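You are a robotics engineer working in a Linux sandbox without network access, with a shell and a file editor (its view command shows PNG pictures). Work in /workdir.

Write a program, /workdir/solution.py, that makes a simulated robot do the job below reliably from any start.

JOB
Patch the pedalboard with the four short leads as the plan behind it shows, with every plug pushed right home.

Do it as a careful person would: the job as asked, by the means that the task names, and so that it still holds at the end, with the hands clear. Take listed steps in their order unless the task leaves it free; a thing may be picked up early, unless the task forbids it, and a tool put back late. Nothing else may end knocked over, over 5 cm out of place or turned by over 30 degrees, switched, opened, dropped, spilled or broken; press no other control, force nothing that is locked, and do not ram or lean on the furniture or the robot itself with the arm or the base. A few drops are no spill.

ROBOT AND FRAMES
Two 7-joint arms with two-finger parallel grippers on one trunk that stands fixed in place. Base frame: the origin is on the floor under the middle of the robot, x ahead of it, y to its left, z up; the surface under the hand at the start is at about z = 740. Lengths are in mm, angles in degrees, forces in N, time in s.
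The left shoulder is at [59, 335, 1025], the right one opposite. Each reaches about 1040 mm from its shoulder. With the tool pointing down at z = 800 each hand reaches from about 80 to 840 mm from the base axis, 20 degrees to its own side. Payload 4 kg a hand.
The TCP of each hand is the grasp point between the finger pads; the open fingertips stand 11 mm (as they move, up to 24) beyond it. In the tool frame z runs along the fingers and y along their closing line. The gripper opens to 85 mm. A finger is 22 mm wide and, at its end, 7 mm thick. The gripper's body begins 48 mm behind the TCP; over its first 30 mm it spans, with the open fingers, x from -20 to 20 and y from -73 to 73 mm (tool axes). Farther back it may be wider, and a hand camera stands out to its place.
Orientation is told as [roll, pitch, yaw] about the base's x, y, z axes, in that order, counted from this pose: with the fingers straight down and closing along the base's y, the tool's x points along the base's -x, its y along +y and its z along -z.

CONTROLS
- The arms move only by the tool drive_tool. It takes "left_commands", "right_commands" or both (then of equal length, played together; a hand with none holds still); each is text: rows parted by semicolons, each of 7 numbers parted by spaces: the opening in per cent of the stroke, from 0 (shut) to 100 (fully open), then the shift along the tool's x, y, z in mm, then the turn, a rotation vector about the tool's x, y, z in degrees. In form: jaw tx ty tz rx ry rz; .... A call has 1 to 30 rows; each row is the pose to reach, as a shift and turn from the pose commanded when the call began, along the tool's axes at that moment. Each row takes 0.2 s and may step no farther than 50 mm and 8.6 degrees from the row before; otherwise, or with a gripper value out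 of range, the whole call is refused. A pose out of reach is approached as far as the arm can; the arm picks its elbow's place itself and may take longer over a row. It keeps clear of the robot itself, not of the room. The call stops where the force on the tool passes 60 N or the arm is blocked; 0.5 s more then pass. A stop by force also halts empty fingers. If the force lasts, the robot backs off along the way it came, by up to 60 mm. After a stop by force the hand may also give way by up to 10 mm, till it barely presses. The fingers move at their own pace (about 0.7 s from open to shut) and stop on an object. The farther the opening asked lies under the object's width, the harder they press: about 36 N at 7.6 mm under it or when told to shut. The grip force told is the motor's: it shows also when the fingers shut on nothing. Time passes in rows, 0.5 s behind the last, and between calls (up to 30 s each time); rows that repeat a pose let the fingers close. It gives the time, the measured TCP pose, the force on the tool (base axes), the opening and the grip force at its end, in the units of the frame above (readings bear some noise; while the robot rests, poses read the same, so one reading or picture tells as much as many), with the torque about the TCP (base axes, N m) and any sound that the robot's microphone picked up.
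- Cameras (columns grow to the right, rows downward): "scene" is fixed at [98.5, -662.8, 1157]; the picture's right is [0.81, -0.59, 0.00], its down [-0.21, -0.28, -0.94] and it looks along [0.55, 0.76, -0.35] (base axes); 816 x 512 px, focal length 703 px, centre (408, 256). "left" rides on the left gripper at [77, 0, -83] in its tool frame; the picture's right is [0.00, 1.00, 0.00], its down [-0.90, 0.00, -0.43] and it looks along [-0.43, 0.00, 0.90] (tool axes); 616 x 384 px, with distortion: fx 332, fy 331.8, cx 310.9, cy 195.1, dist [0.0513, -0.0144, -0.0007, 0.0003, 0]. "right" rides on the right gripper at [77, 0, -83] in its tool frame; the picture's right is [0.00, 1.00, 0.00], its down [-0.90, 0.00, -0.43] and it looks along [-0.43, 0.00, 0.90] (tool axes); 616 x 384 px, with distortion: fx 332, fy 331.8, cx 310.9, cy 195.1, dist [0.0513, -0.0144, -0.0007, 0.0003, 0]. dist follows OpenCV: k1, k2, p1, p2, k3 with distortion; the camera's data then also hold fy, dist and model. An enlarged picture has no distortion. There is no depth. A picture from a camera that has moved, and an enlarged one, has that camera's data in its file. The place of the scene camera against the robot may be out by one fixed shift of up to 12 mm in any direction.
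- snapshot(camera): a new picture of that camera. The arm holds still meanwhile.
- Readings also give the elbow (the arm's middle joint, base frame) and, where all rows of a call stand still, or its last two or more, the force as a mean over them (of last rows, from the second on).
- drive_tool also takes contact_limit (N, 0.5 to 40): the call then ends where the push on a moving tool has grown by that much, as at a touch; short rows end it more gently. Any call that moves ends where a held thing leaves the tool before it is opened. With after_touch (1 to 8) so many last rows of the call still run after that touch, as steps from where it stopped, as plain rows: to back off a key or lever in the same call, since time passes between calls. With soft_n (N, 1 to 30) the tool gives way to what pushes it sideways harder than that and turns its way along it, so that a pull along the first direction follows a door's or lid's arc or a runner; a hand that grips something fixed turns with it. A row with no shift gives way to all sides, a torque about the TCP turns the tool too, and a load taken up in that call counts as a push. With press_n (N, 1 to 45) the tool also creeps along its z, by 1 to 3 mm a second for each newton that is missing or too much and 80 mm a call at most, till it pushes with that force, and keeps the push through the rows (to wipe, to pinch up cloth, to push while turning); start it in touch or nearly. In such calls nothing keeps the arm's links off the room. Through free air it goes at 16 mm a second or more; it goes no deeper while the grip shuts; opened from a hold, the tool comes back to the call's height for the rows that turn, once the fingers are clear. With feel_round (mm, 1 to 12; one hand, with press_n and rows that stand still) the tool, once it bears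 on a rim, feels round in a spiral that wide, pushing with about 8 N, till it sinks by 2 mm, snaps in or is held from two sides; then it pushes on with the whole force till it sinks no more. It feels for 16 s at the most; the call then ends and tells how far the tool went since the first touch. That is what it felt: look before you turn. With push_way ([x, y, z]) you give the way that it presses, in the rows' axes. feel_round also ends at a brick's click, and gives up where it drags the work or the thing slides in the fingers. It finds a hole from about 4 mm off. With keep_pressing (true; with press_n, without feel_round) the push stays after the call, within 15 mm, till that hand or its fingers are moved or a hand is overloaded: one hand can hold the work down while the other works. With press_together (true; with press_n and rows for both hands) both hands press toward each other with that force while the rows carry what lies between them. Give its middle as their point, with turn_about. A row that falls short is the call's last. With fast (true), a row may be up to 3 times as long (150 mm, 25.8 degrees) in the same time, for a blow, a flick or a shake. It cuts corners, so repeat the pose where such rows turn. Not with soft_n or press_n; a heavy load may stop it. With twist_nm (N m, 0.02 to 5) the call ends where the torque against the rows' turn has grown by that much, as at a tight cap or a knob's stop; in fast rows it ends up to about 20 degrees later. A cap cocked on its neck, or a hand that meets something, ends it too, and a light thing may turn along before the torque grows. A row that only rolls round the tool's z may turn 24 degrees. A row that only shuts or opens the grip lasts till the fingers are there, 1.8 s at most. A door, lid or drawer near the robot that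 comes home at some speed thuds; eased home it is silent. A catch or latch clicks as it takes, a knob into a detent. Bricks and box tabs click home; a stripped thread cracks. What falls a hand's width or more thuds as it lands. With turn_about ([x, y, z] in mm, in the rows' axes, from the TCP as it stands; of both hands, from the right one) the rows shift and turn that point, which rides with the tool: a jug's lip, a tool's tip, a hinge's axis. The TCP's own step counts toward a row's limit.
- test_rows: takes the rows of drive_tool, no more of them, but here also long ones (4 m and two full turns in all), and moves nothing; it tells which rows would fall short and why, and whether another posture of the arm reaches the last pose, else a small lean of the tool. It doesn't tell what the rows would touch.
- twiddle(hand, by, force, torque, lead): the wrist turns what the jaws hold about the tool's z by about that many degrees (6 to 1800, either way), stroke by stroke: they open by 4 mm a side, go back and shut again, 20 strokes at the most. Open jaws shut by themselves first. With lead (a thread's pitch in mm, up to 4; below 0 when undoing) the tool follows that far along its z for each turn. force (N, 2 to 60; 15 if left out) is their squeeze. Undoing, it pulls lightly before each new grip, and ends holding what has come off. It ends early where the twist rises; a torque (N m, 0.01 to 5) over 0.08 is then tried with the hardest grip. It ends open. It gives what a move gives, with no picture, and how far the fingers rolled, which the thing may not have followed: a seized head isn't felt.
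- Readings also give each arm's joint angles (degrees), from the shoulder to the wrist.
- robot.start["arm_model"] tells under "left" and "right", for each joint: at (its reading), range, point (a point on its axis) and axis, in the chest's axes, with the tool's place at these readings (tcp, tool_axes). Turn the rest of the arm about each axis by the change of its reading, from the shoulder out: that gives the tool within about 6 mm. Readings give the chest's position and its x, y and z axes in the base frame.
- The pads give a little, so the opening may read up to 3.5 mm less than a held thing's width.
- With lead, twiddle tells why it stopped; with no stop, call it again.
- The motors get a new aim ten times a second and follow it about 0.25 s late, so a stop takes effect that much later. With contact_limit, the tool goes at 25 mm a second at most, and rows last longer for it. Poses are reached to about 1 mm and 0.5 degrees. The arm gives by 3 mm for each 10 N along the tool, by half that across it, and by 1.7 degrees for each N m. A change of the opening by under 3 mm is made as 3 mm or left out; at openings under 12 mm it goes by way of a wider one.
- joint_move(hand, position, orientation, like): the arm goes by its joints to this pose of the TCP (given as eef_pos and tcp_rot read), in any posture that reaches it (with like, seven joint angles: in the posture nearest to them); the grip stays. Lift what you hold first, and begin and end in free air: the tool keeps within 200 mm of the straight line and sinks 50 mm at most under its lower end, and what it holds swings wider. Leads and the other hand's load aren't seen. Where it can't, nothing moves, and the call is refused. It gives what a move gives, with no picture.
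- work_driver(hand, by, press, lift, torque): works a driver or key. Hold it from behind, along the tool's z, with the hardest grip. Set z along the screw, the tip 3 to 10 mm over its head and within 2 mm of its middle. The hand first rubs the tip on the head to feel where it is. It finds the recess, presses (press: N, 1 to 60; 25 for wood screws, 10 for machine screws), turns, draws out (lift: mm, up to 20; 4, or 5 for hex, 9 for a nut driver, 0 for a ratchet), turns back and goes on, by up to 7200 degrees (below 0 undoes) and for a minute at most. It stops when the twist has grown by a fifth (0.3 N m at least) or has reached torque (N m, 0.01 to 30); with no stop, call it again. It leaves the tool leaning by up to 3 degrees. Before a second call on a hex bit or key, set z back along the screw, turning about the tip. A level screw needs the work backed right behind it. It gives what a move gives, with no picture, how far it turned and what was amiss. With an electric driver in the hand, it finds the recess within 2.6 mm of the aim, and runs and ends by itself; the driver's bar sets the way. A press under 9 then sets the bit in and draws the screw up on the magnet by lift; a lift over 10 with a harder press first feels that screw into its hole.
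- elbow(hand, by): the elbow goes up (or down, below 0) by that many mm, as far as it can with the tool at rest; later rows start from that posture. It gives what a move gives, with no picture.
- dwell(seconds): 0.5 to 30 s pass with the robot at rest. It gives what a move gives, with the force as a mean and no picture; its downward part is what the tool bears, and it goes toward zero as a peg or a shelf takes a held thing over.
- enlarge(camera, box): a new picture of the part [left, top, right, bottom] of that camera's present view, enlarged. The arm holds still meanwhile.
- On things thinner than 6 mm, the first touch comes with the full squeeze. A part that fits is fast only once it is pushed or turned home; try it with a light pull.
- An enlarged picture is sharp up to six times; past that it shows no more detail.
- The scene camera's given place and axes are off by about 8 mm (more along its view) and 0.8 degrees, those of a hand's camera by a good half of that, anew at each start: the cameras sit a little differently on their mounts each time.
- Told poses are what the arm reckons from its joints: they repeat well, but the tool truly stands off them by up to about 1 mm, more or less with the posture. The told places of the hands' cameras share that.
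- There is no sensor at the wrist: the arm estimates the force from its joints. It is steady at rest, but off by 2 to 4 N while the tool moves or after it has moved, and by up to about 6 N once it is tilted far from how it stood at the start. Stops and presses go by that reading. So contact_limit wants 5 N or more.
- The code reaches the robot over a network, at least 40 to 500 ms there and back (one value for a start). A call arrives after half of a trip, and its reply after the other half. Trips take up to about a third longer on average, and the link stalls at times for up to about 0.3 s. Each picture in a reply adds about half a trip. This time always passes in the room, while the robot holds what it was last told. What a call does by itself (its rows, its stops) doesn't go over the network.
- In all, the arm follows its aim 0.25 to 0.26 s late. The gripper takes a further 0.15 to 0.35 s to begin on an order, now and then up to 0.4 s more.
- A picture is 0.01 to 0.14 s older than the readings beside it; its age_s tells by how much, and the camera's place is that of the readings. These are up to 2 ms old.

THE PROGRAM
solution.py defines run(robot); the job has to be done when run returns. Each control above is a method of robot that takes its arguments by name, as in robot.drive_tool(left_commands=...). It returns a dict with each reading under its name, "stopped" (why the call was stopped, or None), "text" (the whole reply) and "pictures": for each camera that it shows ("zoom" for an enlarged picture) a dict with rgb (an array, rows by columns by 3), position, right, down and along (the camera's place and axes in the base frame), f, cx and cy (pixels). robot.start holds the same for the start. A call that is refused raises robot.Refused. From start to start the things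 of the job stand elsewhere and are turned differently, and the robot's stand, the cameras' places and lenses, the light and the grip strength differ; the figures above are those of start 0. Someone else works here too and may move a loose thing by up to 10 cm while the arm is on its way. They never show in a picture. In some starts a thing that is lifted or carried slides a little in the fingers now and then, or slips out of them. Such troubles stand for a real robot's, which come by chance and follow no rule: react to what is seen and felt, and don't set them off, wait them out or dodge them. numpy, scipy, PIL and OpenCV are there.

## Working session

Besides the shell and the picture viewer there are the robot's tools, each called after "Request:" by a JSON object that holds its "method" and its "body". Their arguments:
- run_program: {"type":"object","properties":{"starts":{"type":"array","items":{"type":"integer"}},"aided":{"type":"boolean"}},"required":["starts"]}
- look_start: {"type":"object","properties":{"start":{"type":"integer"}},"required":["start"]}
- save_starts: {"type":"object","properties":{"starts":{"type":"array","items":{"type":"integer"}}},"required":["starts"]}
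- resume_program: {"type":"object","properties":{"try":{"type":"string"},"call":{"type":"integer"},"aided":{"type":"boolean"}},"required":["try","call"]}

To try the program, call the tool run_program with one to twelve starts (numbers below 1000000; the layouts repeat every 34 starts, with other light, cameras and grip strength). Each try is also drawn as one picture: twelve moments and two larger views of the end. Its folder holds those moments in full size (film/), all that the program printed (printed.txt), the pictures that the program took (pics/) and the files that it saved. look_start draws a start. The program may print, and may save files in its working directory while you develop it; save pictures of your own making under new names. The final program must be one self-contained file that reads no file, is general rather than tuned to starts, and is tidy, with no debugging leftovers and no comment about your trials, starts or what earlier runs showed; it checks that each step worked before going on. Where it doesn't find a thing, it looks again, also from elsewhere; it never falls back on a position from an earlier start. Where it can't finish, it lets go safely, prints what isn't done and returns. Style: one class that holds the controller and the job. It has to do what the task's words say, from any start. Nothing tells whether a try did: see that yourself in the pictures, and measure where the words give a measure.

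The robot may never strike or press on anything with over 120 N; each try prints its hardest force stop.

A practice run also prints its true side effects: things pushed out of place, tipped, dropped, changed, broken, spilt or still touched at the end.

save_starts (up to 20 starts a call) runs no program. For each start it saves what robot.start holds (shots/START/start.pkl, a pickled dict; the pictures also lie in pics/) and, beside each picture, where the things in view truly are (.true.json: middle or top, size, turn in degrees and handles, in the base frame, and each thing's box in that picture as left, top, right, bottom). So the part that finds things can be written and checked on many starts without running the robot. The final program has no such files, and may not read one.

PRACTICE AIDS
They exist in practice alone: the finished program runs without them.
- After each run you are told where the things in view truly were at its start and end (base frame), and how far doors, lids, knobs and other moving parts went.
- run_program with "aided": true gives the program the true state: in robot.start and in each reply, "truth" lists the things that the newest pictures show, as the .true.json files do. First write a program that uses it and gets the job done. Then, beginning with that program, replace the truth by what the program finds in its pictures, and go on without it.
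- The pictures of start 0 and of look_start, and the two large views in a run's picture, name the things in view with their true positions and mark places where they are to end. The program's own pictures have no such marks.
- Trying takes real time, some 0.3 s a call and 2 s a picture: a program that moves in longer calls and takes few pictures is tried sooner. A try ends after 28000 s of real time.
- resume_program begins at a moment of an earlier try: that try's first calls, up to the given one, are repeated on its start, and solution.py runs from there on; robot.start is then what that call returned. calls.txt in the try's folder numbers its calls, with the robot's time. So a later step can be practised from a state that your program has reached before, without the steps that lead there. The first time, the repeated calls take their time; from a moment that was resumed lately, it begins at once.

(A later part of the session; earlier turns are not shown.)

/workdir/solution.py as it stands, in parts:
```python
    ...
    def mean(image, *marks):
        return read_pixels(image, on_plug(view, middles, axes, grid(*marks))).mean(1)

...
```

```bash
cd /workdir && for s in 75 76 77 78 79 80 81 82 83 84; do echo "$s: $(wc -c < runs/026_start$s/printed.txt) bytes printed"; done
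cat > /tmp/line.py <<'E'
import numpy as np
# order: purple, red, purple, green, yellow, red, green, yellow (left to right)
D={75:[(692,168),(696,120),(701,54),(705,6),(710,-59),(714,-107),(719,-173),(723,-221)],
76:[(654,199),(657,151),(660,85),(663,37),(667,-29),(669,-77),(673,-143),(675,-191)],
77:[(650,197),(650,149),(650,83),(650,35),(650,-31),(650,-79),(650,-145),(650,-193)],
78:[(678,207),(676,159),(673,93),(671,45),(668,-21),(666,-69),(663,-135),(661,-183)],
79:[(695,75),(697,27),(700,-39),(702,-87),(706,-153),(708,-201),(711,-267),(713,-315)],
80:[(674,224),(674,176),(672,110),(672,62),(670,-4),(670,-52),(668,-118),(667,-166)],
81:[(706,125),(707,77),(709,11),(710,-37),(712,-103),(714,-151),(716,-217),(717,-265)],
82:[(672,80),(672,32),(672,-34),(672,-82),(671,-148),(671,-196),(671,-262),(671,-310)],
83:[(666,201),(664,153),(661,87),(659,39),(656,-27),(654,-75),(651,-141),(649,-189)],
84:[(676,200),(675,152),(674,86),(673,38),(672,-28),(671,-76),(670,-142),(669,-190)]}
for s,p in D.items():
    p=np.array(p,float); c=p-p.mean(0); u,_,v=np.linalg.svd(c)
    print(s,'off line max %.2f'%np.abs(c@v[1]).max(),'gaps',np.round(np.abs(np.diff(c@v[0]))).astype(int))
E
python3 /tmp/line.py; head -c 1500 runs/026_start75/calls.txt; echo; sed -n 560,1172p solution.py
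```

```text
75: 0 bytes printed
76: 0 bytes printed
77: 0 bytes printed
78: 0 bytes printed
79: 0 bytes printed
80: 0 bytes printed
81: 0 bytes printed
82: 0 bytes printed
83: 0 bytes printed
84: 0 bytes printed
75 off line max 0.13 gaps [48 66 48 65 48 66 48]
76 off line max 0.46 gaps [48 66 48 66 48 66 48]
77 off line max 0.00 gaps [48 66 48 66 48 66 48]
78 off line max 0.06 gaps [48 66 48 66 48 66 48]
79 off line max 0.44 gaps [48 66 48 66 48 66 48]
80 off line max 0.61 gaps [48 66 48 66 48 66 48]
81 off line max 0.41 gaps [48 66 48 66 48 66 48]
82 off line max 0.39 gaps [48 66 48 66 48 66 48]
83 off line max 0.06 gaps [48 66 48 66 48 66 48]
84 off line max 0.10 gaps [48 66 48 66 48 66 48]
1 1.0 s drive_tool
2 1.1 s snapshot
3 1.2 s snapshot
4 3.3 s drive_tool
5 3.4 s snapshot
6 3.5 s snapshot
7 5.5 s drive_tool
8 5.6 s snapshot
9 5.8 s snapshot
10 8.2 s drive_tool
11 8.3 s snapshot
12 8.5 s snapshot
13 11.8 s drive_tool
14 11.8 s snapshot
15 12.0 s snapshot
16 14.4 s drive_tool
17 14.5 s snapshot
18 14.7 s snapshot
19 18.5 s drive_tool
20 18.6 s snapshot
21 18.8 s snapshot
22 18.9 s enlarge
23 21.3 s drive_tool
24 21.4 s snapshot
25 21.6 s snapshot
26 24.1 s drive_tool
27 24.1 s snapshot
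28 24.3 s snapshot
29 31.5 s drive_tool
30 31.6 s snapshot
31 33.2 s drive_tool
32 34.6 s drive_tool
33 36.4 s drive_tool
34 37.2 s drive_tool
35 37.3 s snapshot
36 38.9 s drive_tool
37 40.3 s drive_tool
38 41.9 s drive_tool
39 42.7 s drive_tool
40 44.3 s drive_tool
41 46.8 s drive_tool
42 49.4 s drive_tool
43 51.2 s drive_tool
44 52.6 s drive_tool
45 53.8 s drive_tool
46 54.6 s drive_tool
47 55.4 s drive_tool
48 60.5 s drive_tool
49 60.6 s snapshot
50 60.8 s snapshot
51 64.0 s drive_tool
52 64.1 s snapshot
53 64.2 s snapshot
54 71.9 s drive_tool
55 72.0 s snapshot
56 73.6 s drive_tool
57 75.0 s drive_tool
58 76.6 s drive_tool
59 77.4 s drive_tool
60 77.5 s snapshot
61 79.1 s drive_tool
62 80.5 s drive_tool
63 82.1 s drive_tool
64 82.9 s drive_tool
65 84.5 s drive_tool
66 87.8 s drive_tool
67 90.6 s drive_tool
68 92.6 s drive_tool
69 94.0 s drive_tool
70 95.2 s drive_tool
71 96.0 s drive_tool
72 96.7 s drive_tool
73 100.9 s drive_tool
74 101.0 s snapshot
75 101.2 s snapshot
76
    # ------------------------------------------------------------ moving

    def call(self, control, **arguments):
        try:
            self.state = getattr(self.robot, control)(**arguments)
        except self.robot.Refused as refusal:
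            raise RuntimeError(f"{control} was refused: {refusal}") from refusal
        self.snapped |= "snap" in self.state["text"]

    def pose(self, hand):
        axes = Rotation.from_euler("xyz", self.state[hand + "_tcp_rot"], degrees=True)
        yaw, roll, pitch = axes.as_euler("ZXY", degrees=True)
        return np.array([*self.state[hand + "_eef_pos"], own_yaw(hand, yaw), pitch, -roll])

    def drive(self, steps, **options):
        """One call in which each given hand passes through its poses, one in each row."""
        for hand, poses in steps.items():
            now = self.pose(hand)
            back = attitude(now).T
            rows = [[100 * self.opening[hand] / STROKE, *back @ (pose[:3] - now[:3]),
                     *Rotation.from_matrix(back @ attitude(pose)).as_rotvec(degrees=True)] for pose in poses]
            options[hand + "_commands"] = ";".join(" ".join(f"{v:.2f}" for v in row) for row in rows)
        self.call("drive_tool", **options)

    def travel(self, paths, pace=45.0, **options):
        """Take the hands along their paths together; False if something stopped them."""
        hands = list(paths)
        steps = [np.array([self.pose(hand) for hand in hands])]
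        for leg in range(max(len(path) for path in paths.values())):
            begin, end = steps[-1], np.array([paths[h][min(leg, len(paths[h]) - 1)] for h in hands])
            shift, twist = np.linalg.norm((end - begin).reshape(-1, 2, 3), axis=2).max(0)
            count = int(np.ceil(max(shift / pace, twist / 7.5, 1)))
            steps += [begin + (end - begin) * k / count for k in range(1, count + 1)]
        steps = np.array(steps)
        if len(steps) > 30 or np.abs(steps[..., 3] - steps[0, :, 3]).max() > 150:
            return all(self.travel(dict(zip(hands, half.swapaxes(0, 1))), pace + 1, **options)
                       for half in np.array_split(steps[1:], 2))
        self.drive(dict(zip(hands, steps[1:].swapaxes(0, 1))), **options)
        return not self.state["stopped"]

    def move(self, paths, pace=45.0, **options):
        """Travel through free air, and make sure that the hands arrive."""
        for _ in range(2):
            require(self.travel(paths, pace, **options), f"a move ended early: {self.state['stopped']}")
            paths = {hand: path[-1:] for hand, path in paths.items()}
            if max(np.abs(self.pose(hand) - path[0]).max() for hand, path in paths.items()) < 4:
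                return
        raise RuntimeError("a hand did not reach its place")

    def unwind(self):
        """With the hands high and empty: bring the arms back into their working posture."""
        for hand in SIDE:
            if np.abs(np.subtract(self.state[hand + "_joint angles"], POSTURE)).max() > 50:
                self.call("joint_move", hand=hand, position=[470, 220 * SIDE[hand], TABLE_GUESS + 310],
                          orientation=[0, 0, 0], like=POSTURE)

    def grip(self, hands, opening):
        self.opening.update(dict.fromkeys(hands, opening))
        self.drive({hand: [self.pose(hand)] * 2 for hand in hands})

    def holds_plug(self, hand):
        return self.opening[hand] == 0 and abs(self.state[hand + "_opening"] - 2 * BARREL_RADIUS) < 2.5

    def press(self, hand, way, force, rows, shift=(0, 0, 0), **options):
        """Let a hand creep along a way till it pushes with that force; gives its travel."""
        begin = self.pose(hand)
        self.drive({hand: [shifted(begin, shift)] * rows}, press_n=force,
                   push_way=(attitude(begin).T @ way).tolist(), **options)
        return (self.pose(hand) - begin)[:3] @ way

    def at_board(self, hand, x, y, height, yaw=0, pitch=0, lean=0):
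        """A pose before the board, mirrored for the right hand; height is over the table."""
        side = SIDE[hand]
        point = place(self.board, [x, side * y, height - SOCKET_HEIGHT])[0]
        return np.array([*point, self.board[3] + side * yaw, pitch, side * lean])

    def way_up(self, hand):
        """The hand's pose, raised if need be till it clears the pedals."""
        pose = self.pose(hand)
        return raised(pose, max(0, self.table + CLEAR_HEIGHT - pose[2]))

    def park(self, hand):
        self.move({hand: [self.at_board(hand, *PARKING_POSE)]})

    def let_go(self, hands):
        """Open the fingers a little and draw them back along themselves."""
        self.grip(hands, 24)
        self.travel({hand: [drawn_back(self.pose(hand), HOVER)] for hand in hands}, pace=30)

    def withdraw(self):
        """Put down what the hands still hold and take them up, clear of the pedals."""
        for hand in SIDE:
            if self.opening[hand] == 0 and self.state[hand + "_opening"] > 3:
                pose = self.pose(hand)
                low = self.table + lowest_corner(pose[3:], 14) + 2
                down = raised(pose, low - pose[2])
                if pose[2] > low + 10 and room_from_board(self.board, [], down, 14) > 38:
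                    self.travel({hand: [down]}, pace=4, contact_limit=8)
                self.let_go([hand])
        self.travel({hand: [self.way_up(hand)] for hand in SIDE}, pace=30)
        self.move({hand: [self.way_up(hand)] for hand in SIDE})

    @property
    def table(self):
        return TABLE_GUESS if self.board is None else self.board[2] - SOCKET_HEIGHT

    @property
    def inward(self):
        return heading_axis(self.board[3])

    # ------------------------------------------------------------ looking

    def look(self, hand):
        picture = self.robot.snapshot(camera=hand)["pictures"][hand]
        return remount(make_view(picture, hand), self.mounts[hand])

    def look_closely(self, name, points):
        """An enlarged view from that camera which holds these points."""
        camera = make_view(self.robot.start["pictures"][name], name)
        if name in SIDE:
            pose = self.pose(name)
            camera.update(eye=pose[:3] + attitude(pose) @ CAMERA_PLACE, axes=attitude(pose) @ CAMERA_AXES)
        pixels = project(remount(camera, self.mounts[name]), np.array(points))
        size = picture_size(camera)
        half = size / 2 * np.clip(((np.ptp(pixels, axis=0) + 40) / size).max(), 0.25, 1)
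        middle = np.clip((pixels.min(0) + pixels.max(0)) / 2, half, size - half)
        box = np.concatenate([middle - half, middle + half]).round().astype(int).tolist()
        picture = self.robot.enlarge(camera=name, box=box)["pictures"]["zoom"]
        return remount(make_view(picture, name), self.mounts[name])

    def look_from(self, pose, shift=(0, 0, 0)):
        """What both open hands see from that pose before the board."""
        self.opening = dict.fromkeys(SIDE, STROKE)
        self.move({hand: [self.way_up(hand), shifted(self.at_board(hand, *pose), shift)] for hand in SIDE})
        return [self.look(hand) for hand in SIDE]

    def empty_sockets(self, views, reach):
        empty = [s for s in range(len(SOCKETS)) if s not in self.standing]
        sights = [(view, find_sockets(view, self.board, empty, reach)) for view in views]
        return [(view, found) for view, found in sights if found]

    def follow(self, views, reach):
        """Correct the board's pose by the empty sockets in these views; gives those sockets."""
        sights = self.empty_sockets(views, reach)
        if sights:
            self.board = follow_board(sights, self.board)
        return {socket for _, found in sights for socket in found}

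    def find_the_board(self):
        """Find the board roughly, from above."""
        self.unwind()
        for x, y in ((470, 0), (400, 80), (400, -80), (560, 0)):
            self.move({hand: [np.array([x, y + 160 * SIDE[hand], TABLE_GUESS + 310, 0, 0, 0])] for hand in SIDE})
            board = find_board([self.look(hand) for hand in SIDE], TABLE_GUESS + SOCKET_HEIGHT)
            if board is not None:
                self.board = board
                return
        raise RuntimeError("the pedalboard was not found")

    def measure_the_board(self):
        """Look at the sockets from several sides, which also tells how the cameras sit."""
        for _ in range(3):
            self.find_the_board()
            sights = [sight for pose in MEASURING_POSES for sight in self.empty_sockets(self.look_from(pose), 16)]
            if min(sum(len(found) for view, found in sights if view["hand"] == hand) for hand in SIDE) >= 8:
                board, mounts, error = calibrate(sights, self.board)
                if error < 0.8:
                    self.board = board
                    self.mounts.update(mounts)
                    return
        raise RuntimeError("the sockets could not be measured")

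    def read_the_plan(self):
        """The plan's connections, seen by the scene camera or else by a hand's."""
        self.look_from(SURVEY_POSE, 70 * UP)
        views = [self.look_closely("scene", place(self.board, grid([230], [-290, 290], [20, 180])))]
        for pose in (*READING_POSES, None):
            for view in views:
                plan = read_plan(view, self.board)
                if plan:
                    return plan
            require(pose, "the plan could not be read")
            views = self.look_from(pose)
            self.look_from(SURVEY_POSE)
            self.unwind()

    def inspect(self):
        """See where the board is now, and which plugs stand in its sockets."""
        for _ in range(3):
            views = self.look_from(INSPECTING_POSE)
            rough = find_board(views, self.board[2])
            if rough is None or np.abs(place(rough, SOCKETS) - place(self.board, SOCKETS)).max() < 8:
                break
            self.board = rough
        self.follow(views, 16)
        for socket, colour in self.tried.items():
            view = views[socket // 4]
            score, gap = fit_seated_plug(view, colour, self.board, socket)
            if score > 0.66:
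                self.standing[socket] = gap
            elif socket not in self.home or find_sockets(view, self.board, [socket], 3, least=0.8):
                self.standing.pop(socket, None)
            if self.standing.get(socket, np.inf) > 5:
                self.home.discard(socket)
        return views

    def survey(self):
        """Look at the board and then over the leads."""
        self.views = self.inspect() + self.look_from(SURVEY_POSE)
        self.unwind()

    def lying_plugs(self, colour, views, least=LEAST_SCORE):
        """The poses of all plugs of that colour that lie on the table, the surest first."""
        seated = [place(self.board, SOCKETS[s] - [SHOULDER + gap, 0, 0]) for s, gap in self.standing.items()]
        found = []
        for view in views:
            for score, pose in find_plugs(view, colour, self.table):
                x, y, _ = within(self.board, pose[:3])
                line = unit(pose[:3] - view["eye"])
                behind_one = any(np.linalg.norm(np.cross(line, p - view["eye"])) < 14 for p in seated)
                on_board = x > 0 and abs(y) < PLATE_HALF_WIDTH
                if score > least and not (behind_one or on_board or x > 120 or abs(y) > 420):
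                    found.append((score, pose))
        best = []
        for _, pose in sorted(found, key=lambda item: -item[0]):
            if all(np.linalg.norm(pose[:3] - other[:3]) > 13 for other in best):
                best.append(pose)
        return best

    def seek_plugs(self, colour):
        """A lead's loose plugs from left to right; looks from elsewhere while one is in doubt."""
        count = 2 - sum(self.tried[socket] == colour for socket in self.standing)
        for shift in ((-70, 60, 0), (110, -90, 0), (110, 90, 0), (-70, -60, 0), None):
            plugs = self.lying_plugs(colour, self.views, SURE_SCORE if shift else LEAST_SCORE)
            if len(plugs) >= count:
                return sorted(plugs[:count], key=lambda pose: -pose[1])
            require(shift, f"a plug of the {colour} lead was not found")
            self.views += self.look_from(SURVEY_POSE, shift)

    # ------------------------------------------------------------ picking up

    def grasp(self, hand, target, pitch):
        """Pose and opening for taking what lies there, leaning as little as need be; or None."""
        for lean in sorted(range(-27, 28, 3), key=abs):
            opening = 28.0 if lean == 0 else 21.0
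            angles = [own_yaw(hand, target[3]), pitch, lean]
            pose = hand_pose(target[:3], [0, 0, 0], angles)
            along = attitude(pose)[:, 2]
            pose[:3] += along * (self.table + lowest_corner(angles, opening) - pose[2]) / along[2]
< truncated lines 346-411 >
....norm(shifts, axis=1) < 40)
        for socket in self.standing:
            if self.tried[socket] == colour:
                cost += 1000 * (np.linalg.norm(poses[:, :3] - place(self.board, SOCKETS[socket]), axis=1) > 370)
        return shifts[cost.argmin(), :3]

    def tug(self, colour, plug):
        """Move a plug that could not be taken to a free place, by its cable."""
        hand = "left" if within(self.board, plug[:3])[1] > 0 else "right"
        spots = [spot + [0, 0, 0, 180 * (not can_turn_to(hand, spot[3]))]
                 for spot in trace_cable(self.views[2:], colour, plug)[2:]]
        costs = {}
        for k, spot in enumerate(spots):
            if grasp := self.grasp(hand, spot, 0):
                costs[k] = k + abs(grasp[0][5]) + clutter(self.views[2:], colour, spot, (-18, 19), 27)
        require(costs, f"the {colour} cable has no free place to be taken by")
        spot = spots[min(costs, key=costs.get)]
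        self.park(OTHER[hand])
        self.hover({hand: spot}, 0)
        require(self.straddle(hand, spot, 0), f"the {colour} cable was not reached")
        self.grip([hand], 0)
        require(2 < self.state[hand + "_opening"] < 9, f"the {colour} cable was not gripped")
        pose = self.pose(hand)
        goal = shifted(pose, self.clear_place(colour, plug))
        self.move({hand: [raised(pose, 25), raised(goal, 25), raised(goal, 5)]}, pace=10, contact_limit=12)
        self.let_go([hand])

    def loosen(self, colour):
        """Before a new try: move a plug that was missed and still lies there."""
        missed, self.missed = self.missed, []
        for plug in self.lying_plugs(colour, self.views):
            if any(np.linalg.norm(plug[:3] - other[:3]) < 20 for other in missed):
                return self.attempt(self.tug, colour, plug)

    def pull_free(self, colour, y):
        """Draw a lead out from under the board's edge while the other hand stops the board."""
        stopper = "left" if y > 0 else "right"
        hand, side = OTHER[stopper], SIDE[stopper]
        plug = dict(zip(SIDE, self.seek_plugs(colour)))[hand]
        face = place(self.board, [0, side * PEDAL_Y[0], 8])[0]
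        stop = hand_pose(face, [-OUTLINE[0, 1], 0, FINGERTIP], [self.board[3], -20, 0])
        near = shifted(stop, -12 * self.inward)
        self.opening[stopper] = 0
        self.move({stopper: [self.way_up(stopper), raised(near, 70), near]})
        self.travel({stopper: [stop]}, pace=2, contact_limit=6)
        require(self.pick(colour, {hand: plug}, 0), f"the {colour} lead was not picked up")
        pose = raised(self.pose(hand), 6)
        catch = place(self.board, [0, y, pose[2] - self.board[2]])[0]
        heading = self.board[3] - side * 121
        taut = np.linalg.norm(pose[:3] - catch)
        swung = np.array([*catch + (taut - 5) * heading_axis(heading), heading, *pose[4:]])
        self.travel({hand: [pose, swung, shifted(swung, 65 * heading_axis(heading))]}, pace=12, contact_limit=28)
        self.let_go([hand])
        self.travel({stopper: [near]})

    def astray(self, colour, distance):
        """Those plugs of a lead that do not yet lie at that distance before the board, by hand."""
        return {hand: plug for hand, plug in zip(SIDE, self.seek_plugs(colour))
                if (np.abs(plug[:2] - self.at_board(hand, -distance, LAID_ASIDE[hand], 0)[:2]) > [18, 35]).any()}

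    def lay_out(self, colour, distance):
        """Lay a lead straight, at that distance before the board, with one hand at each end."""
        held = self.pick(colour, self.astray(colour, distance), 0)
        require(held, f"the {colour} lead was not picked up")
        lifts, goals = {}, {}
        for hand in held:
            pose = self.pose(hand)
            away = shifted(pose, self.inward * (-25 if abs(pose[5]) > 2 else 0))
            lifts[hand] = [raised(away, 3), raised(away, 45)]
            goals[hand] = self.at_board(hand, -distance, LAID_ASIDE[hand], pose[2] - self.table + 1, 90)
            goals[hand][4:] = pose[4:]
        self.move(lifts, pace=8, contact_limit=10)
        self.move({hand: [raised(goal, 45), raised(goal, 18)] for hand, goal in goals.items()}, pace=25)
        self.travel({hand: [goal] for hand, goal in goals.items()}, pace=3, contact_limit=8)
        self.let_go(held)

    def clear_the_front(self):
        """Lay the leads side by side where the patched ones will not cover them."""
        self.survey()
        lying = {colour: np.mean([within(self.board, plug[:3])[0] for plug in self.seek_plugs(colour)])
                 for colour in LEADS}
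        order = sorted(LEADS, key=lying.get, reverse=True)
        for colour, distance in 2 * list(zip(order, LAID_DISTANCES))[::-1]:
            for tries in range(4):
                if not self.astray(colour, distance):
                    break
                y = caught_at(self.views[:2], colour, self.board)
                if y is not None and tries < 3:
                    self.attempt(self.pull_free, colour, y)
                else:
                    self.attempt(self.lay_out, colour, distance)
                self.loosen(colour)
        return order

    # ------------------------------------------------------------ plugging in

    def hold_the_board(self, hand, socket):
        """Press on the bare front of a pedal's top, beside that socket."""
        side = SIDE[hand]
        spots = [y + dy for y in PEDAL_Y for dy in range(-32, 33, 4)]
        y = min(spots, key=lambda spot: abs(spot - SOCKETS[socket, 1] - side * 135))

        def over(height):
            point = place(self.board, [22, y, PEDAL_TOP + height])[0]
            return hand_pose(point, [0, 0, FINGERTIP], [self.board[3], -5, 35 * side])

        self.opening[hand] = 0
        self.move({hand: [self.way_up(hand), shifted(over(70), -40 * self.inward)]})
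        seen = self.follow([self.look(hand)], 14)
        require(seen or len(SOCKETS) - len(self.standing) < 2, "the board is no longer where it was")
        self.move({hand: [over(40), over(12)]}, pace=10, contact_limit=10)
        self.press(hand, -UP, 10, 4)
        require(abs(self.pose(hand)[2] - over(4)[2]) < 6, "the hand did not come to rest on the pedal")
        for force in HOLDING_FORCES:
            self.press(hand, -UP, force, 7, shift=-6 * self.inward, keep_pressing=True)
            if self.holds_down(hand):
                return
        raise RuntimeError("the board could not be held down")

    def holds_down(self, hand):
        return self.state[hand + "_contact_force"][2] > 15

    def aim(self, hand, socket, hold, gap):
        """The pose that puts a held plug's tip at that gap before a socket."""
        tip, hole = on_held_plug(hold, TIP), place(self.board, SOCKETS[socket])[0]
        for lean in range(10, 41, 3):
            angles = [self.board[3], -hold[3], lean * SIDE[hand]]
            if stretch(hand, hand_pose(hole + 45 * self.inward, tip, angles)) < LONGEST_STRETCH:
                break
        return hand_pose(hole - gap * self.inward, tip, angles)

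    def line_up(self, hand, colour, socket, hold):
        """Look at the held plug and at the hole till the one points at the other."""
        gap = AIMING_GAP
        for looks in range(4):
            require(self.holds_plug(hand), f"the {colour} plug slipped out of the fingers")
            pose = self.pose(hand)
            axes = attitude(pose)
            ends = [pose[:3] + axes @ on_held_plug(hold, BOOT_END - 10), place(self.board, SOCKETS[socket] + 8 * UP)[0]]
            views = [self.look_closely(h, ends) for h in (hand, OTHER[hand])]
            score, hold = fit_held_plug(views, colour, pose[:3], axes)
            seen = socket in self.follow(views[:1], 8)
            require(score > 0.45 and -12 < hold[3] < 38, f"the {colour} plug lies badly in the fingers")
            if not (seen or looks):
                gap -= 4  # The hole lies at the picture's edge; nearer, more of it shows.
            goal = self.aim(hand, socket, hold, gap)
            self.move({hand: [goal]}, pace=10)
            if (seen or looks) and np.abs(goal - pose).max() < 4:
                return hold
        raise RuntimeError(f"the {colour} plug could not be lined up with its socket")

    def enter(self, hand, socket, hold):
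        """Ease the tip into the hole; True once it is well in."""
        near = self.aim(hand, socket, hold, 3)
        self.travel({hand: [near]}, pace=5, contact_limit=8)
        self.press(hand, self.inward, 9, 8, soft_n=2)
        depth = (self.pose(hand) - near)[:3] @ self.inward - 3
        if depth < 7:
            depth += self.press(hand, self.inward, 10, 5, feel_round=5)
        return depth > 7

    def push_home(self, hand, socket):
        """Push till the plug snaps in, make sure of it and ease off."""
        for force in PUSHING_FORCES:
            require(self.holds_down(OTHER[hand]), "the board was no longer held")
            self.press(hand, self.inward, force, 7, soft_n=4)
            if self.snapped:
                self.home.add(socket)
                self.press(hand, self.inward, PUSHING_FORCES[0], 4, soft_n=4)
                break
        self.press(hand, self.inward, 2, 5)

    def draw_out(self, hand, distance, **options):
        """Take a held plug straight back, tail first."""
        pose = self.pose(hand)
        self.travel({hand: [shifted(pose, -distance * heading_axis(pose[3]))]}, pace=5, **options)

    def next_plug(self, colour, pair):
        """Plug, socket and hand for a lead's next end. Of two ends, first the one that draws the other along."""
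        ends = list(zip(self.seek_plugs(colour), [s for s in sorted(pair) if s not in self.standing]))
        spans = [np.linalg.norm(place(self.board, SOCKETS[socket]) - other[:3])
                 for (_, socket), (other, _) in zip(ends, ends[::-1])]
        plug, socket = ends[np.argmax(spans)]
        hand = "left" if socket == min(pair) else "right"
        across = (SOCKETS[socket, 1] - within(self.board, plug[:3])[1]) * SIDE[hand]
        if across > 80 or not can_turn_to(hand, plug[3]):
            hand = OTHER[hand]
        return plug, socket, hand_for(socket, hand)

    def insert(self, hand, colour, socket):
        """Bring a held plug from before its socket into the hole, while the other hand holds the board."""
        hold = USUAL_HOLD
        self.hold_the_board(OTHER[hand], socket)
        self.tried[socket], self.snapped = colour, False
        for _ in range(3):
            self.move({hand: [self.aim(hand, socket, hold, AIMING_GAP)]}, pace=12)
            hold = self.line_up(hand, colour, socket, hold)
            if self.enter(hand, socket, hold):
                self.standing[socket] = 0
                return
        raise RuntimeError(f"the {colour} plug did not enter its socket")

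    def put_back(self, hand, way):
        """Take a held plug back along the way that it came, and lay it down."""
        other = OTHER[hand]
        self.draw_out(hand, 25)
        self.travel({other: [self.way_up(other)]}, pace=30)
        self.park(other)
        self.move({hand: [*way[:0:-1], raised(way[0], 18)]}, pace=25)
        self.travel({hand: way[:1]}, pace=3, contact_limit=8)
        self.let_go([hand])

    def plug_in(self, colour, pair):
        """Take a lead's next plug to its socket and push it home."""
        plug, socket, hand = self.next_plug(colour, pair)
        self.park(OTHER[hand])
        require(self.pick(colour, {hand: plug}, GRIP_PITCH), f"the {colour} plug was not picked up")
        if clutter(self.views, colour, plug, (BARREL_END, TIP + 15), 21) > 3:  # Another cable may lie over the pin.
            self.travel({hand: [raised(self.pose(hand), 7)]})
            self.draw_out(hand, 45, contact_limit=10)
        way = [self.pose(hand), raised(self.pose(hand), 60), raised(self.aim(hand, socket, USUAL_HOLD, 45), 30)]
        self.move({hand: way[1:]}, pace=25)
        require(self.holds_plug(hand), f"the {colour} plug slipped out on the way")
        try:
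            self.insert(hand, colour, socket)
        except RuntimeError:
            if self.holds_plug(hand):
                self.put_back(hand, way)
            raise
        self.push_home(hand, socket)
        self.let_go([hand])

    def push_again(self, socket):
        """Take a plug in its socket anew and push it home; one that is blocked is drawn out again."""
        hand = "left" if SOCKETS[socket, 1] > 0 else "right"
        self.hold_the_board(OTHER[hand], socket)
        pose = self.aim(hand, socket, USUAL_HOLD, self.standing[socket] + SHOULDER - TIP + 2)
        self.opening[hand] = 26
        self.move({hand: [self.way_up(hand), drawn_back(pose, HOVER), drawn_back(pose, 25)]})
        self.move({hand: [pose]}, pace=5, contact_limit=8)
        self.grip([hand], 0)
        require(self.holds_plug(hand), "a plug in its socket was not gripped")
        self.snapped = False
        self.push_home(hand, socket)
        if self.snapped or self.standing[socket] < 2:
            self.home.add(socket)
            self.let_go([hand])
        else:
            self.draw_out(hand, 90, soft_n=4)

    def attempt(self, step, *arguments):
        """Try a step. However it ends, take the hands up and see how things stand."""
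        try:
            step(*arguments)
        except RuntimeError as trouble:
            print(trouble)
        for _ in range(3):
            try:
                self.withdraw()
                return self.survey()
            except RuntimeError as trouble:
                print(trouble)
        raise RuntimeError("the hands could not be taken up")

    def patch(self, colour, pair):
        """Go on till both plugs of a lead are home, or too many tries have failed."""
        for _ in range(8):
            if self.home.issuperset(pair):
                return
            proud = [s for s in pair if s in self.standing and s not in self.home]
            if proud:
                self.attempt(self.push_again, proud[0])
            else:
                self.attempt(self.plug_in, colour, pair)
                self.loosen(colour)

    def give_up(self, trouble):
        """Say why, let go of everything and take the hands up as far as they will go."""
        print("giving up:", trouble)
        try:
            self.withdraw()
        except RuntimeError as hindrance:
            print("the hands may not be clear:", hindrance)

    def run(self):
        try:
            self.measure_the_board()
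            plan = self.read_the_plan()
            order = self.clear_the_front()
            for colour, pair in 2 * list(zip(order, plan)):
                self.patch(colour, pair)
        except RuntimeError as trouble:
            self.give_up(trouble)
        for socket in sorted(set(range(len(SOCKETS))) - self.home):
            print(f"not done: no plug is home in socket {socket + 1}, counted from the left")


def run(robot):
    Patcher(robot).run()
```

View /workdir/runs/026_start75/film.png

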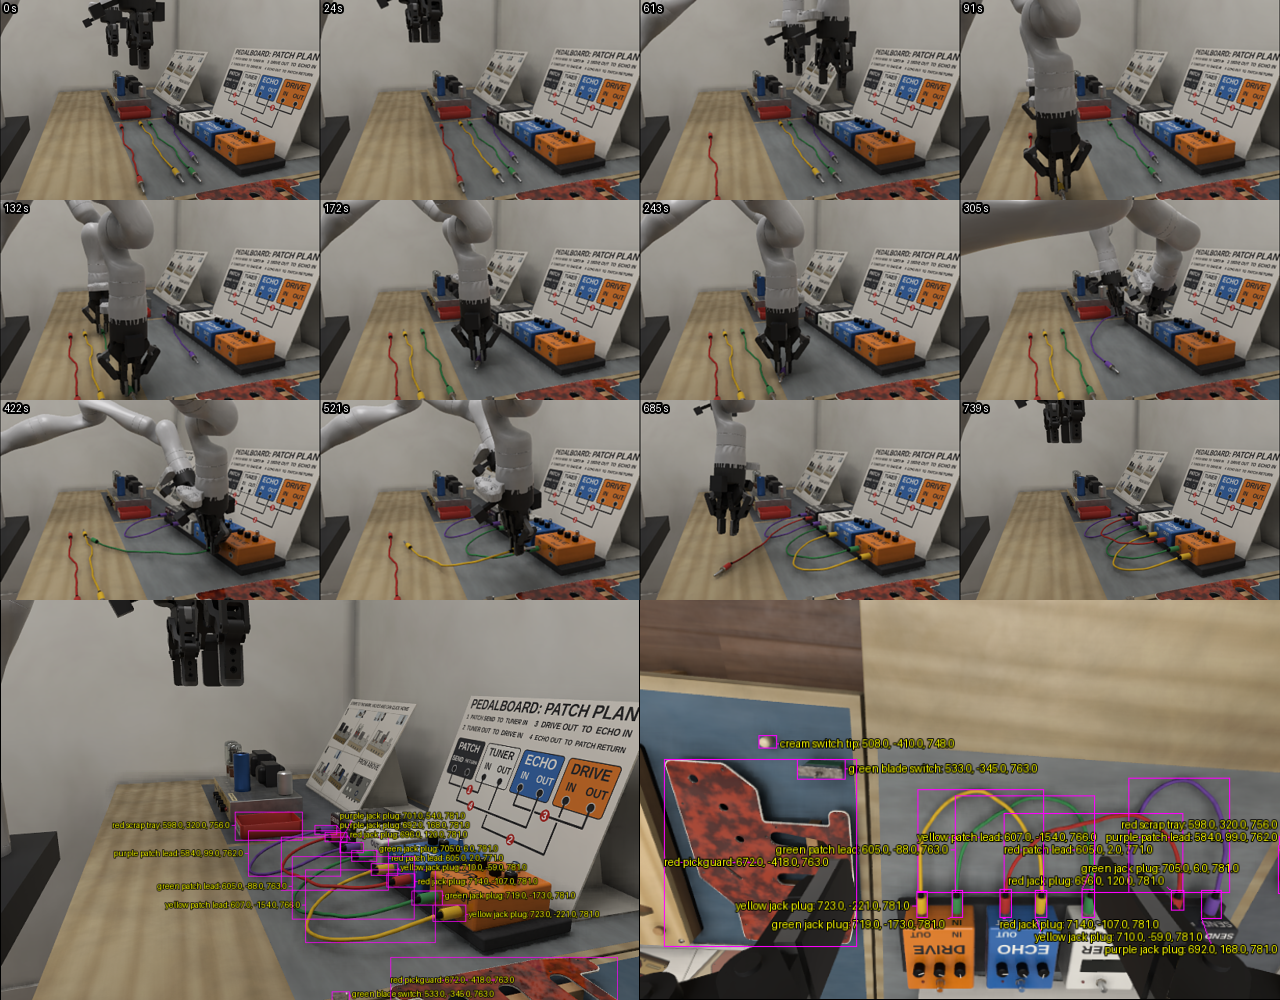

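View /workdir/runs/026_start82/film.png

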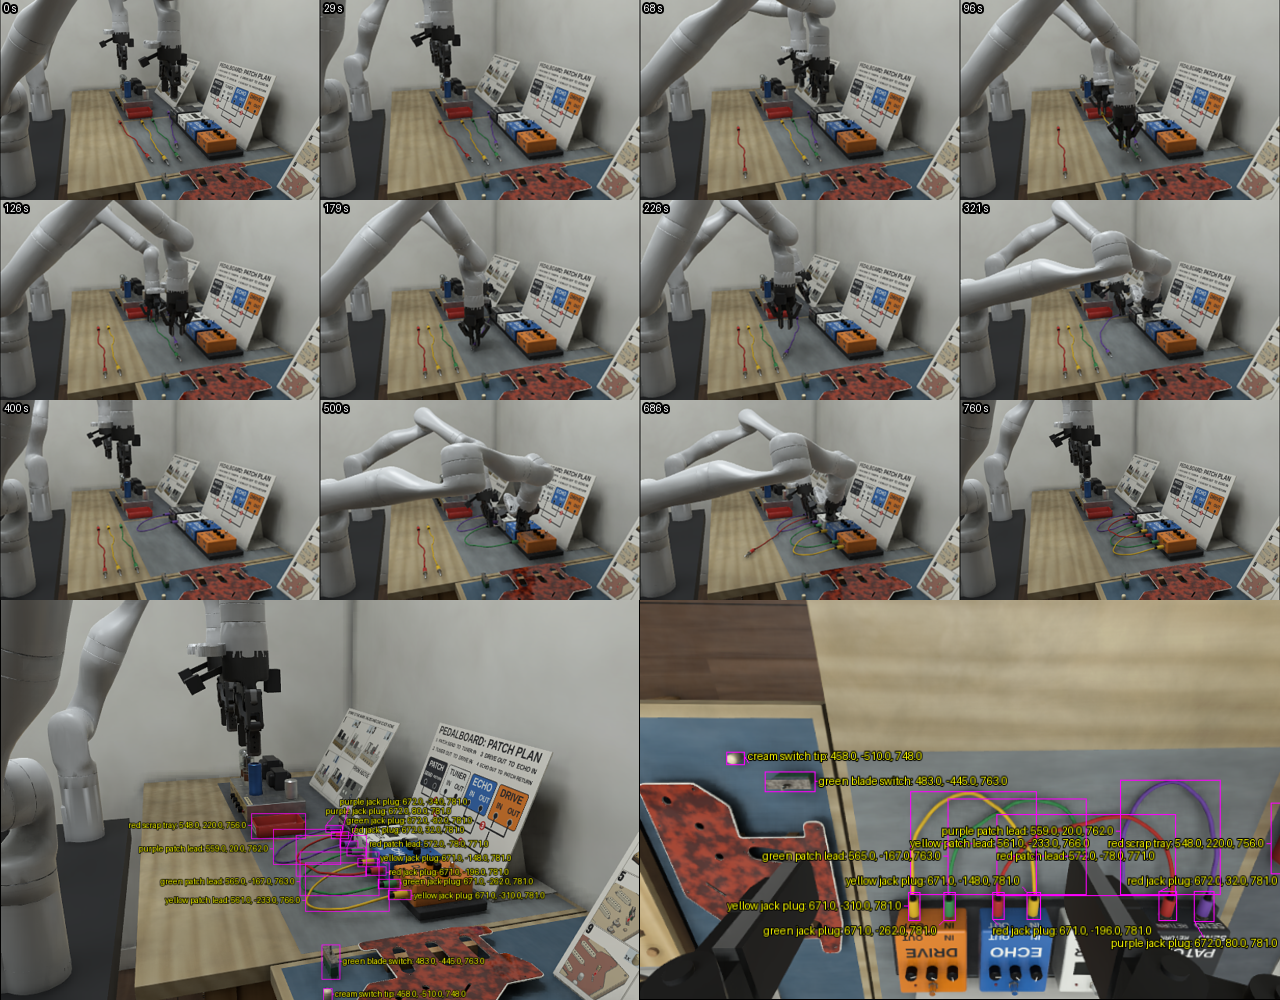

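```bash
cd /workdir && diff <(awk '{print $4}' runs/025_start63/calls.txt) <(awk '{print $4}' runs/025_start65/calls.txt) | head -80; grep -ihE "thud|left the|leaves|slip|stopp" runs/02[456]_start*/calls.txt | head; cmp solution.py runs/026_start84/solution.py && echo same; grep -nE "open\(|truth|pickle|imwrite|note\(" solution.py
```

```text
1d0
< joint_move
57,59d55
< snapshot
< drive_tool
< snapshot
134,136d129
< snapshot
< snapshot
< drive_tool
188,190d180
< enlarge
< enlarge
< drive_tool
257,265d246
< enlarge
< enlarge
< drive_tool
< enlarge
< enlarge
< drive_tool
< enlarge
< enlarge
< drive_tool
349,351d329
< snapshot
< snapshot
< drive_tool
365,370d342
< drive_tool
< enlarge
< enlarge
< drive_tool
< enlarge
< enlarge
same
```

View /workdir/runs/025_start63/film.png

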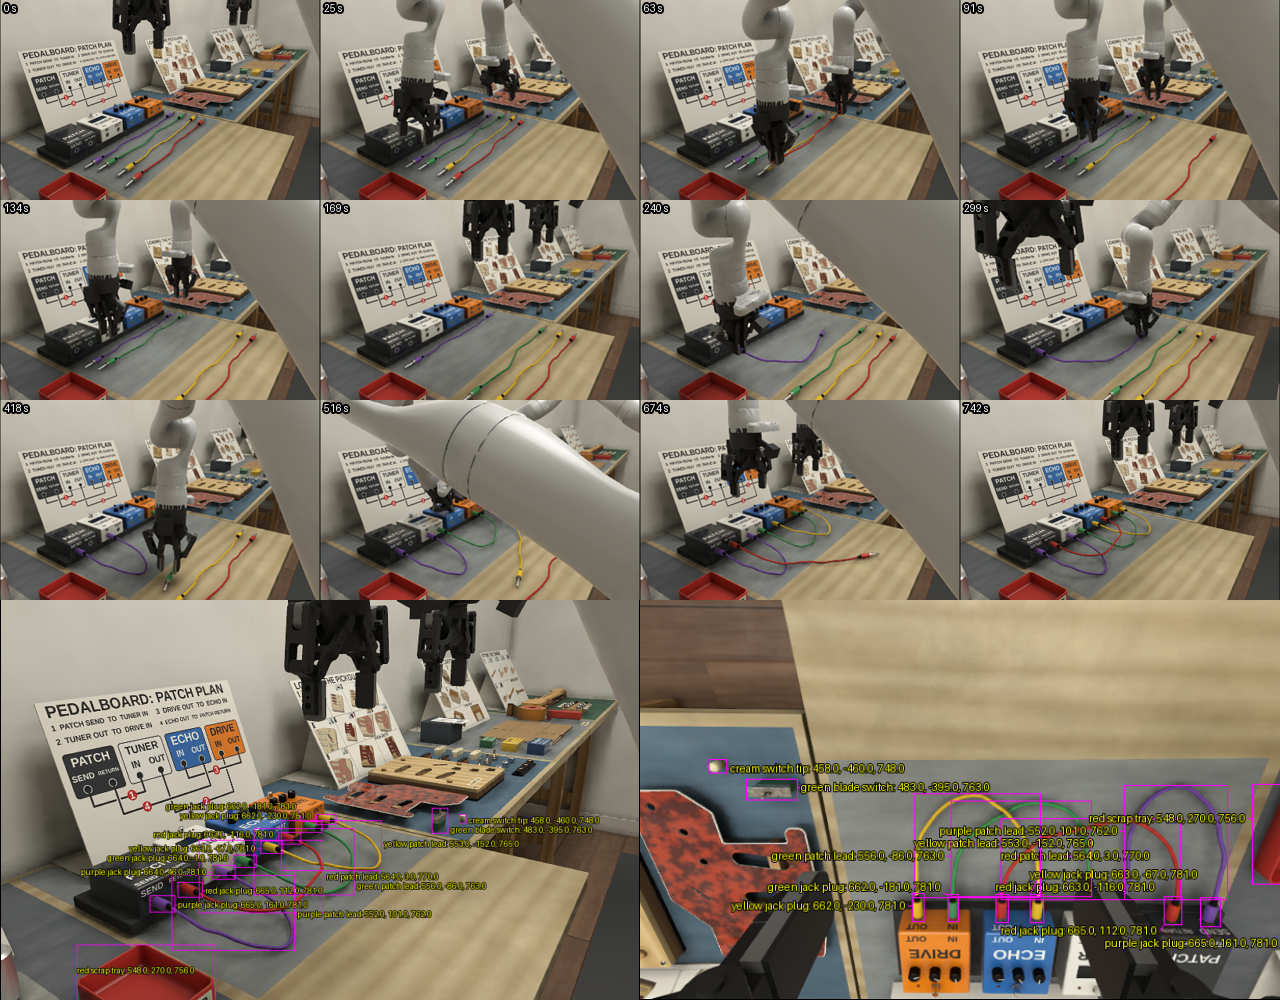

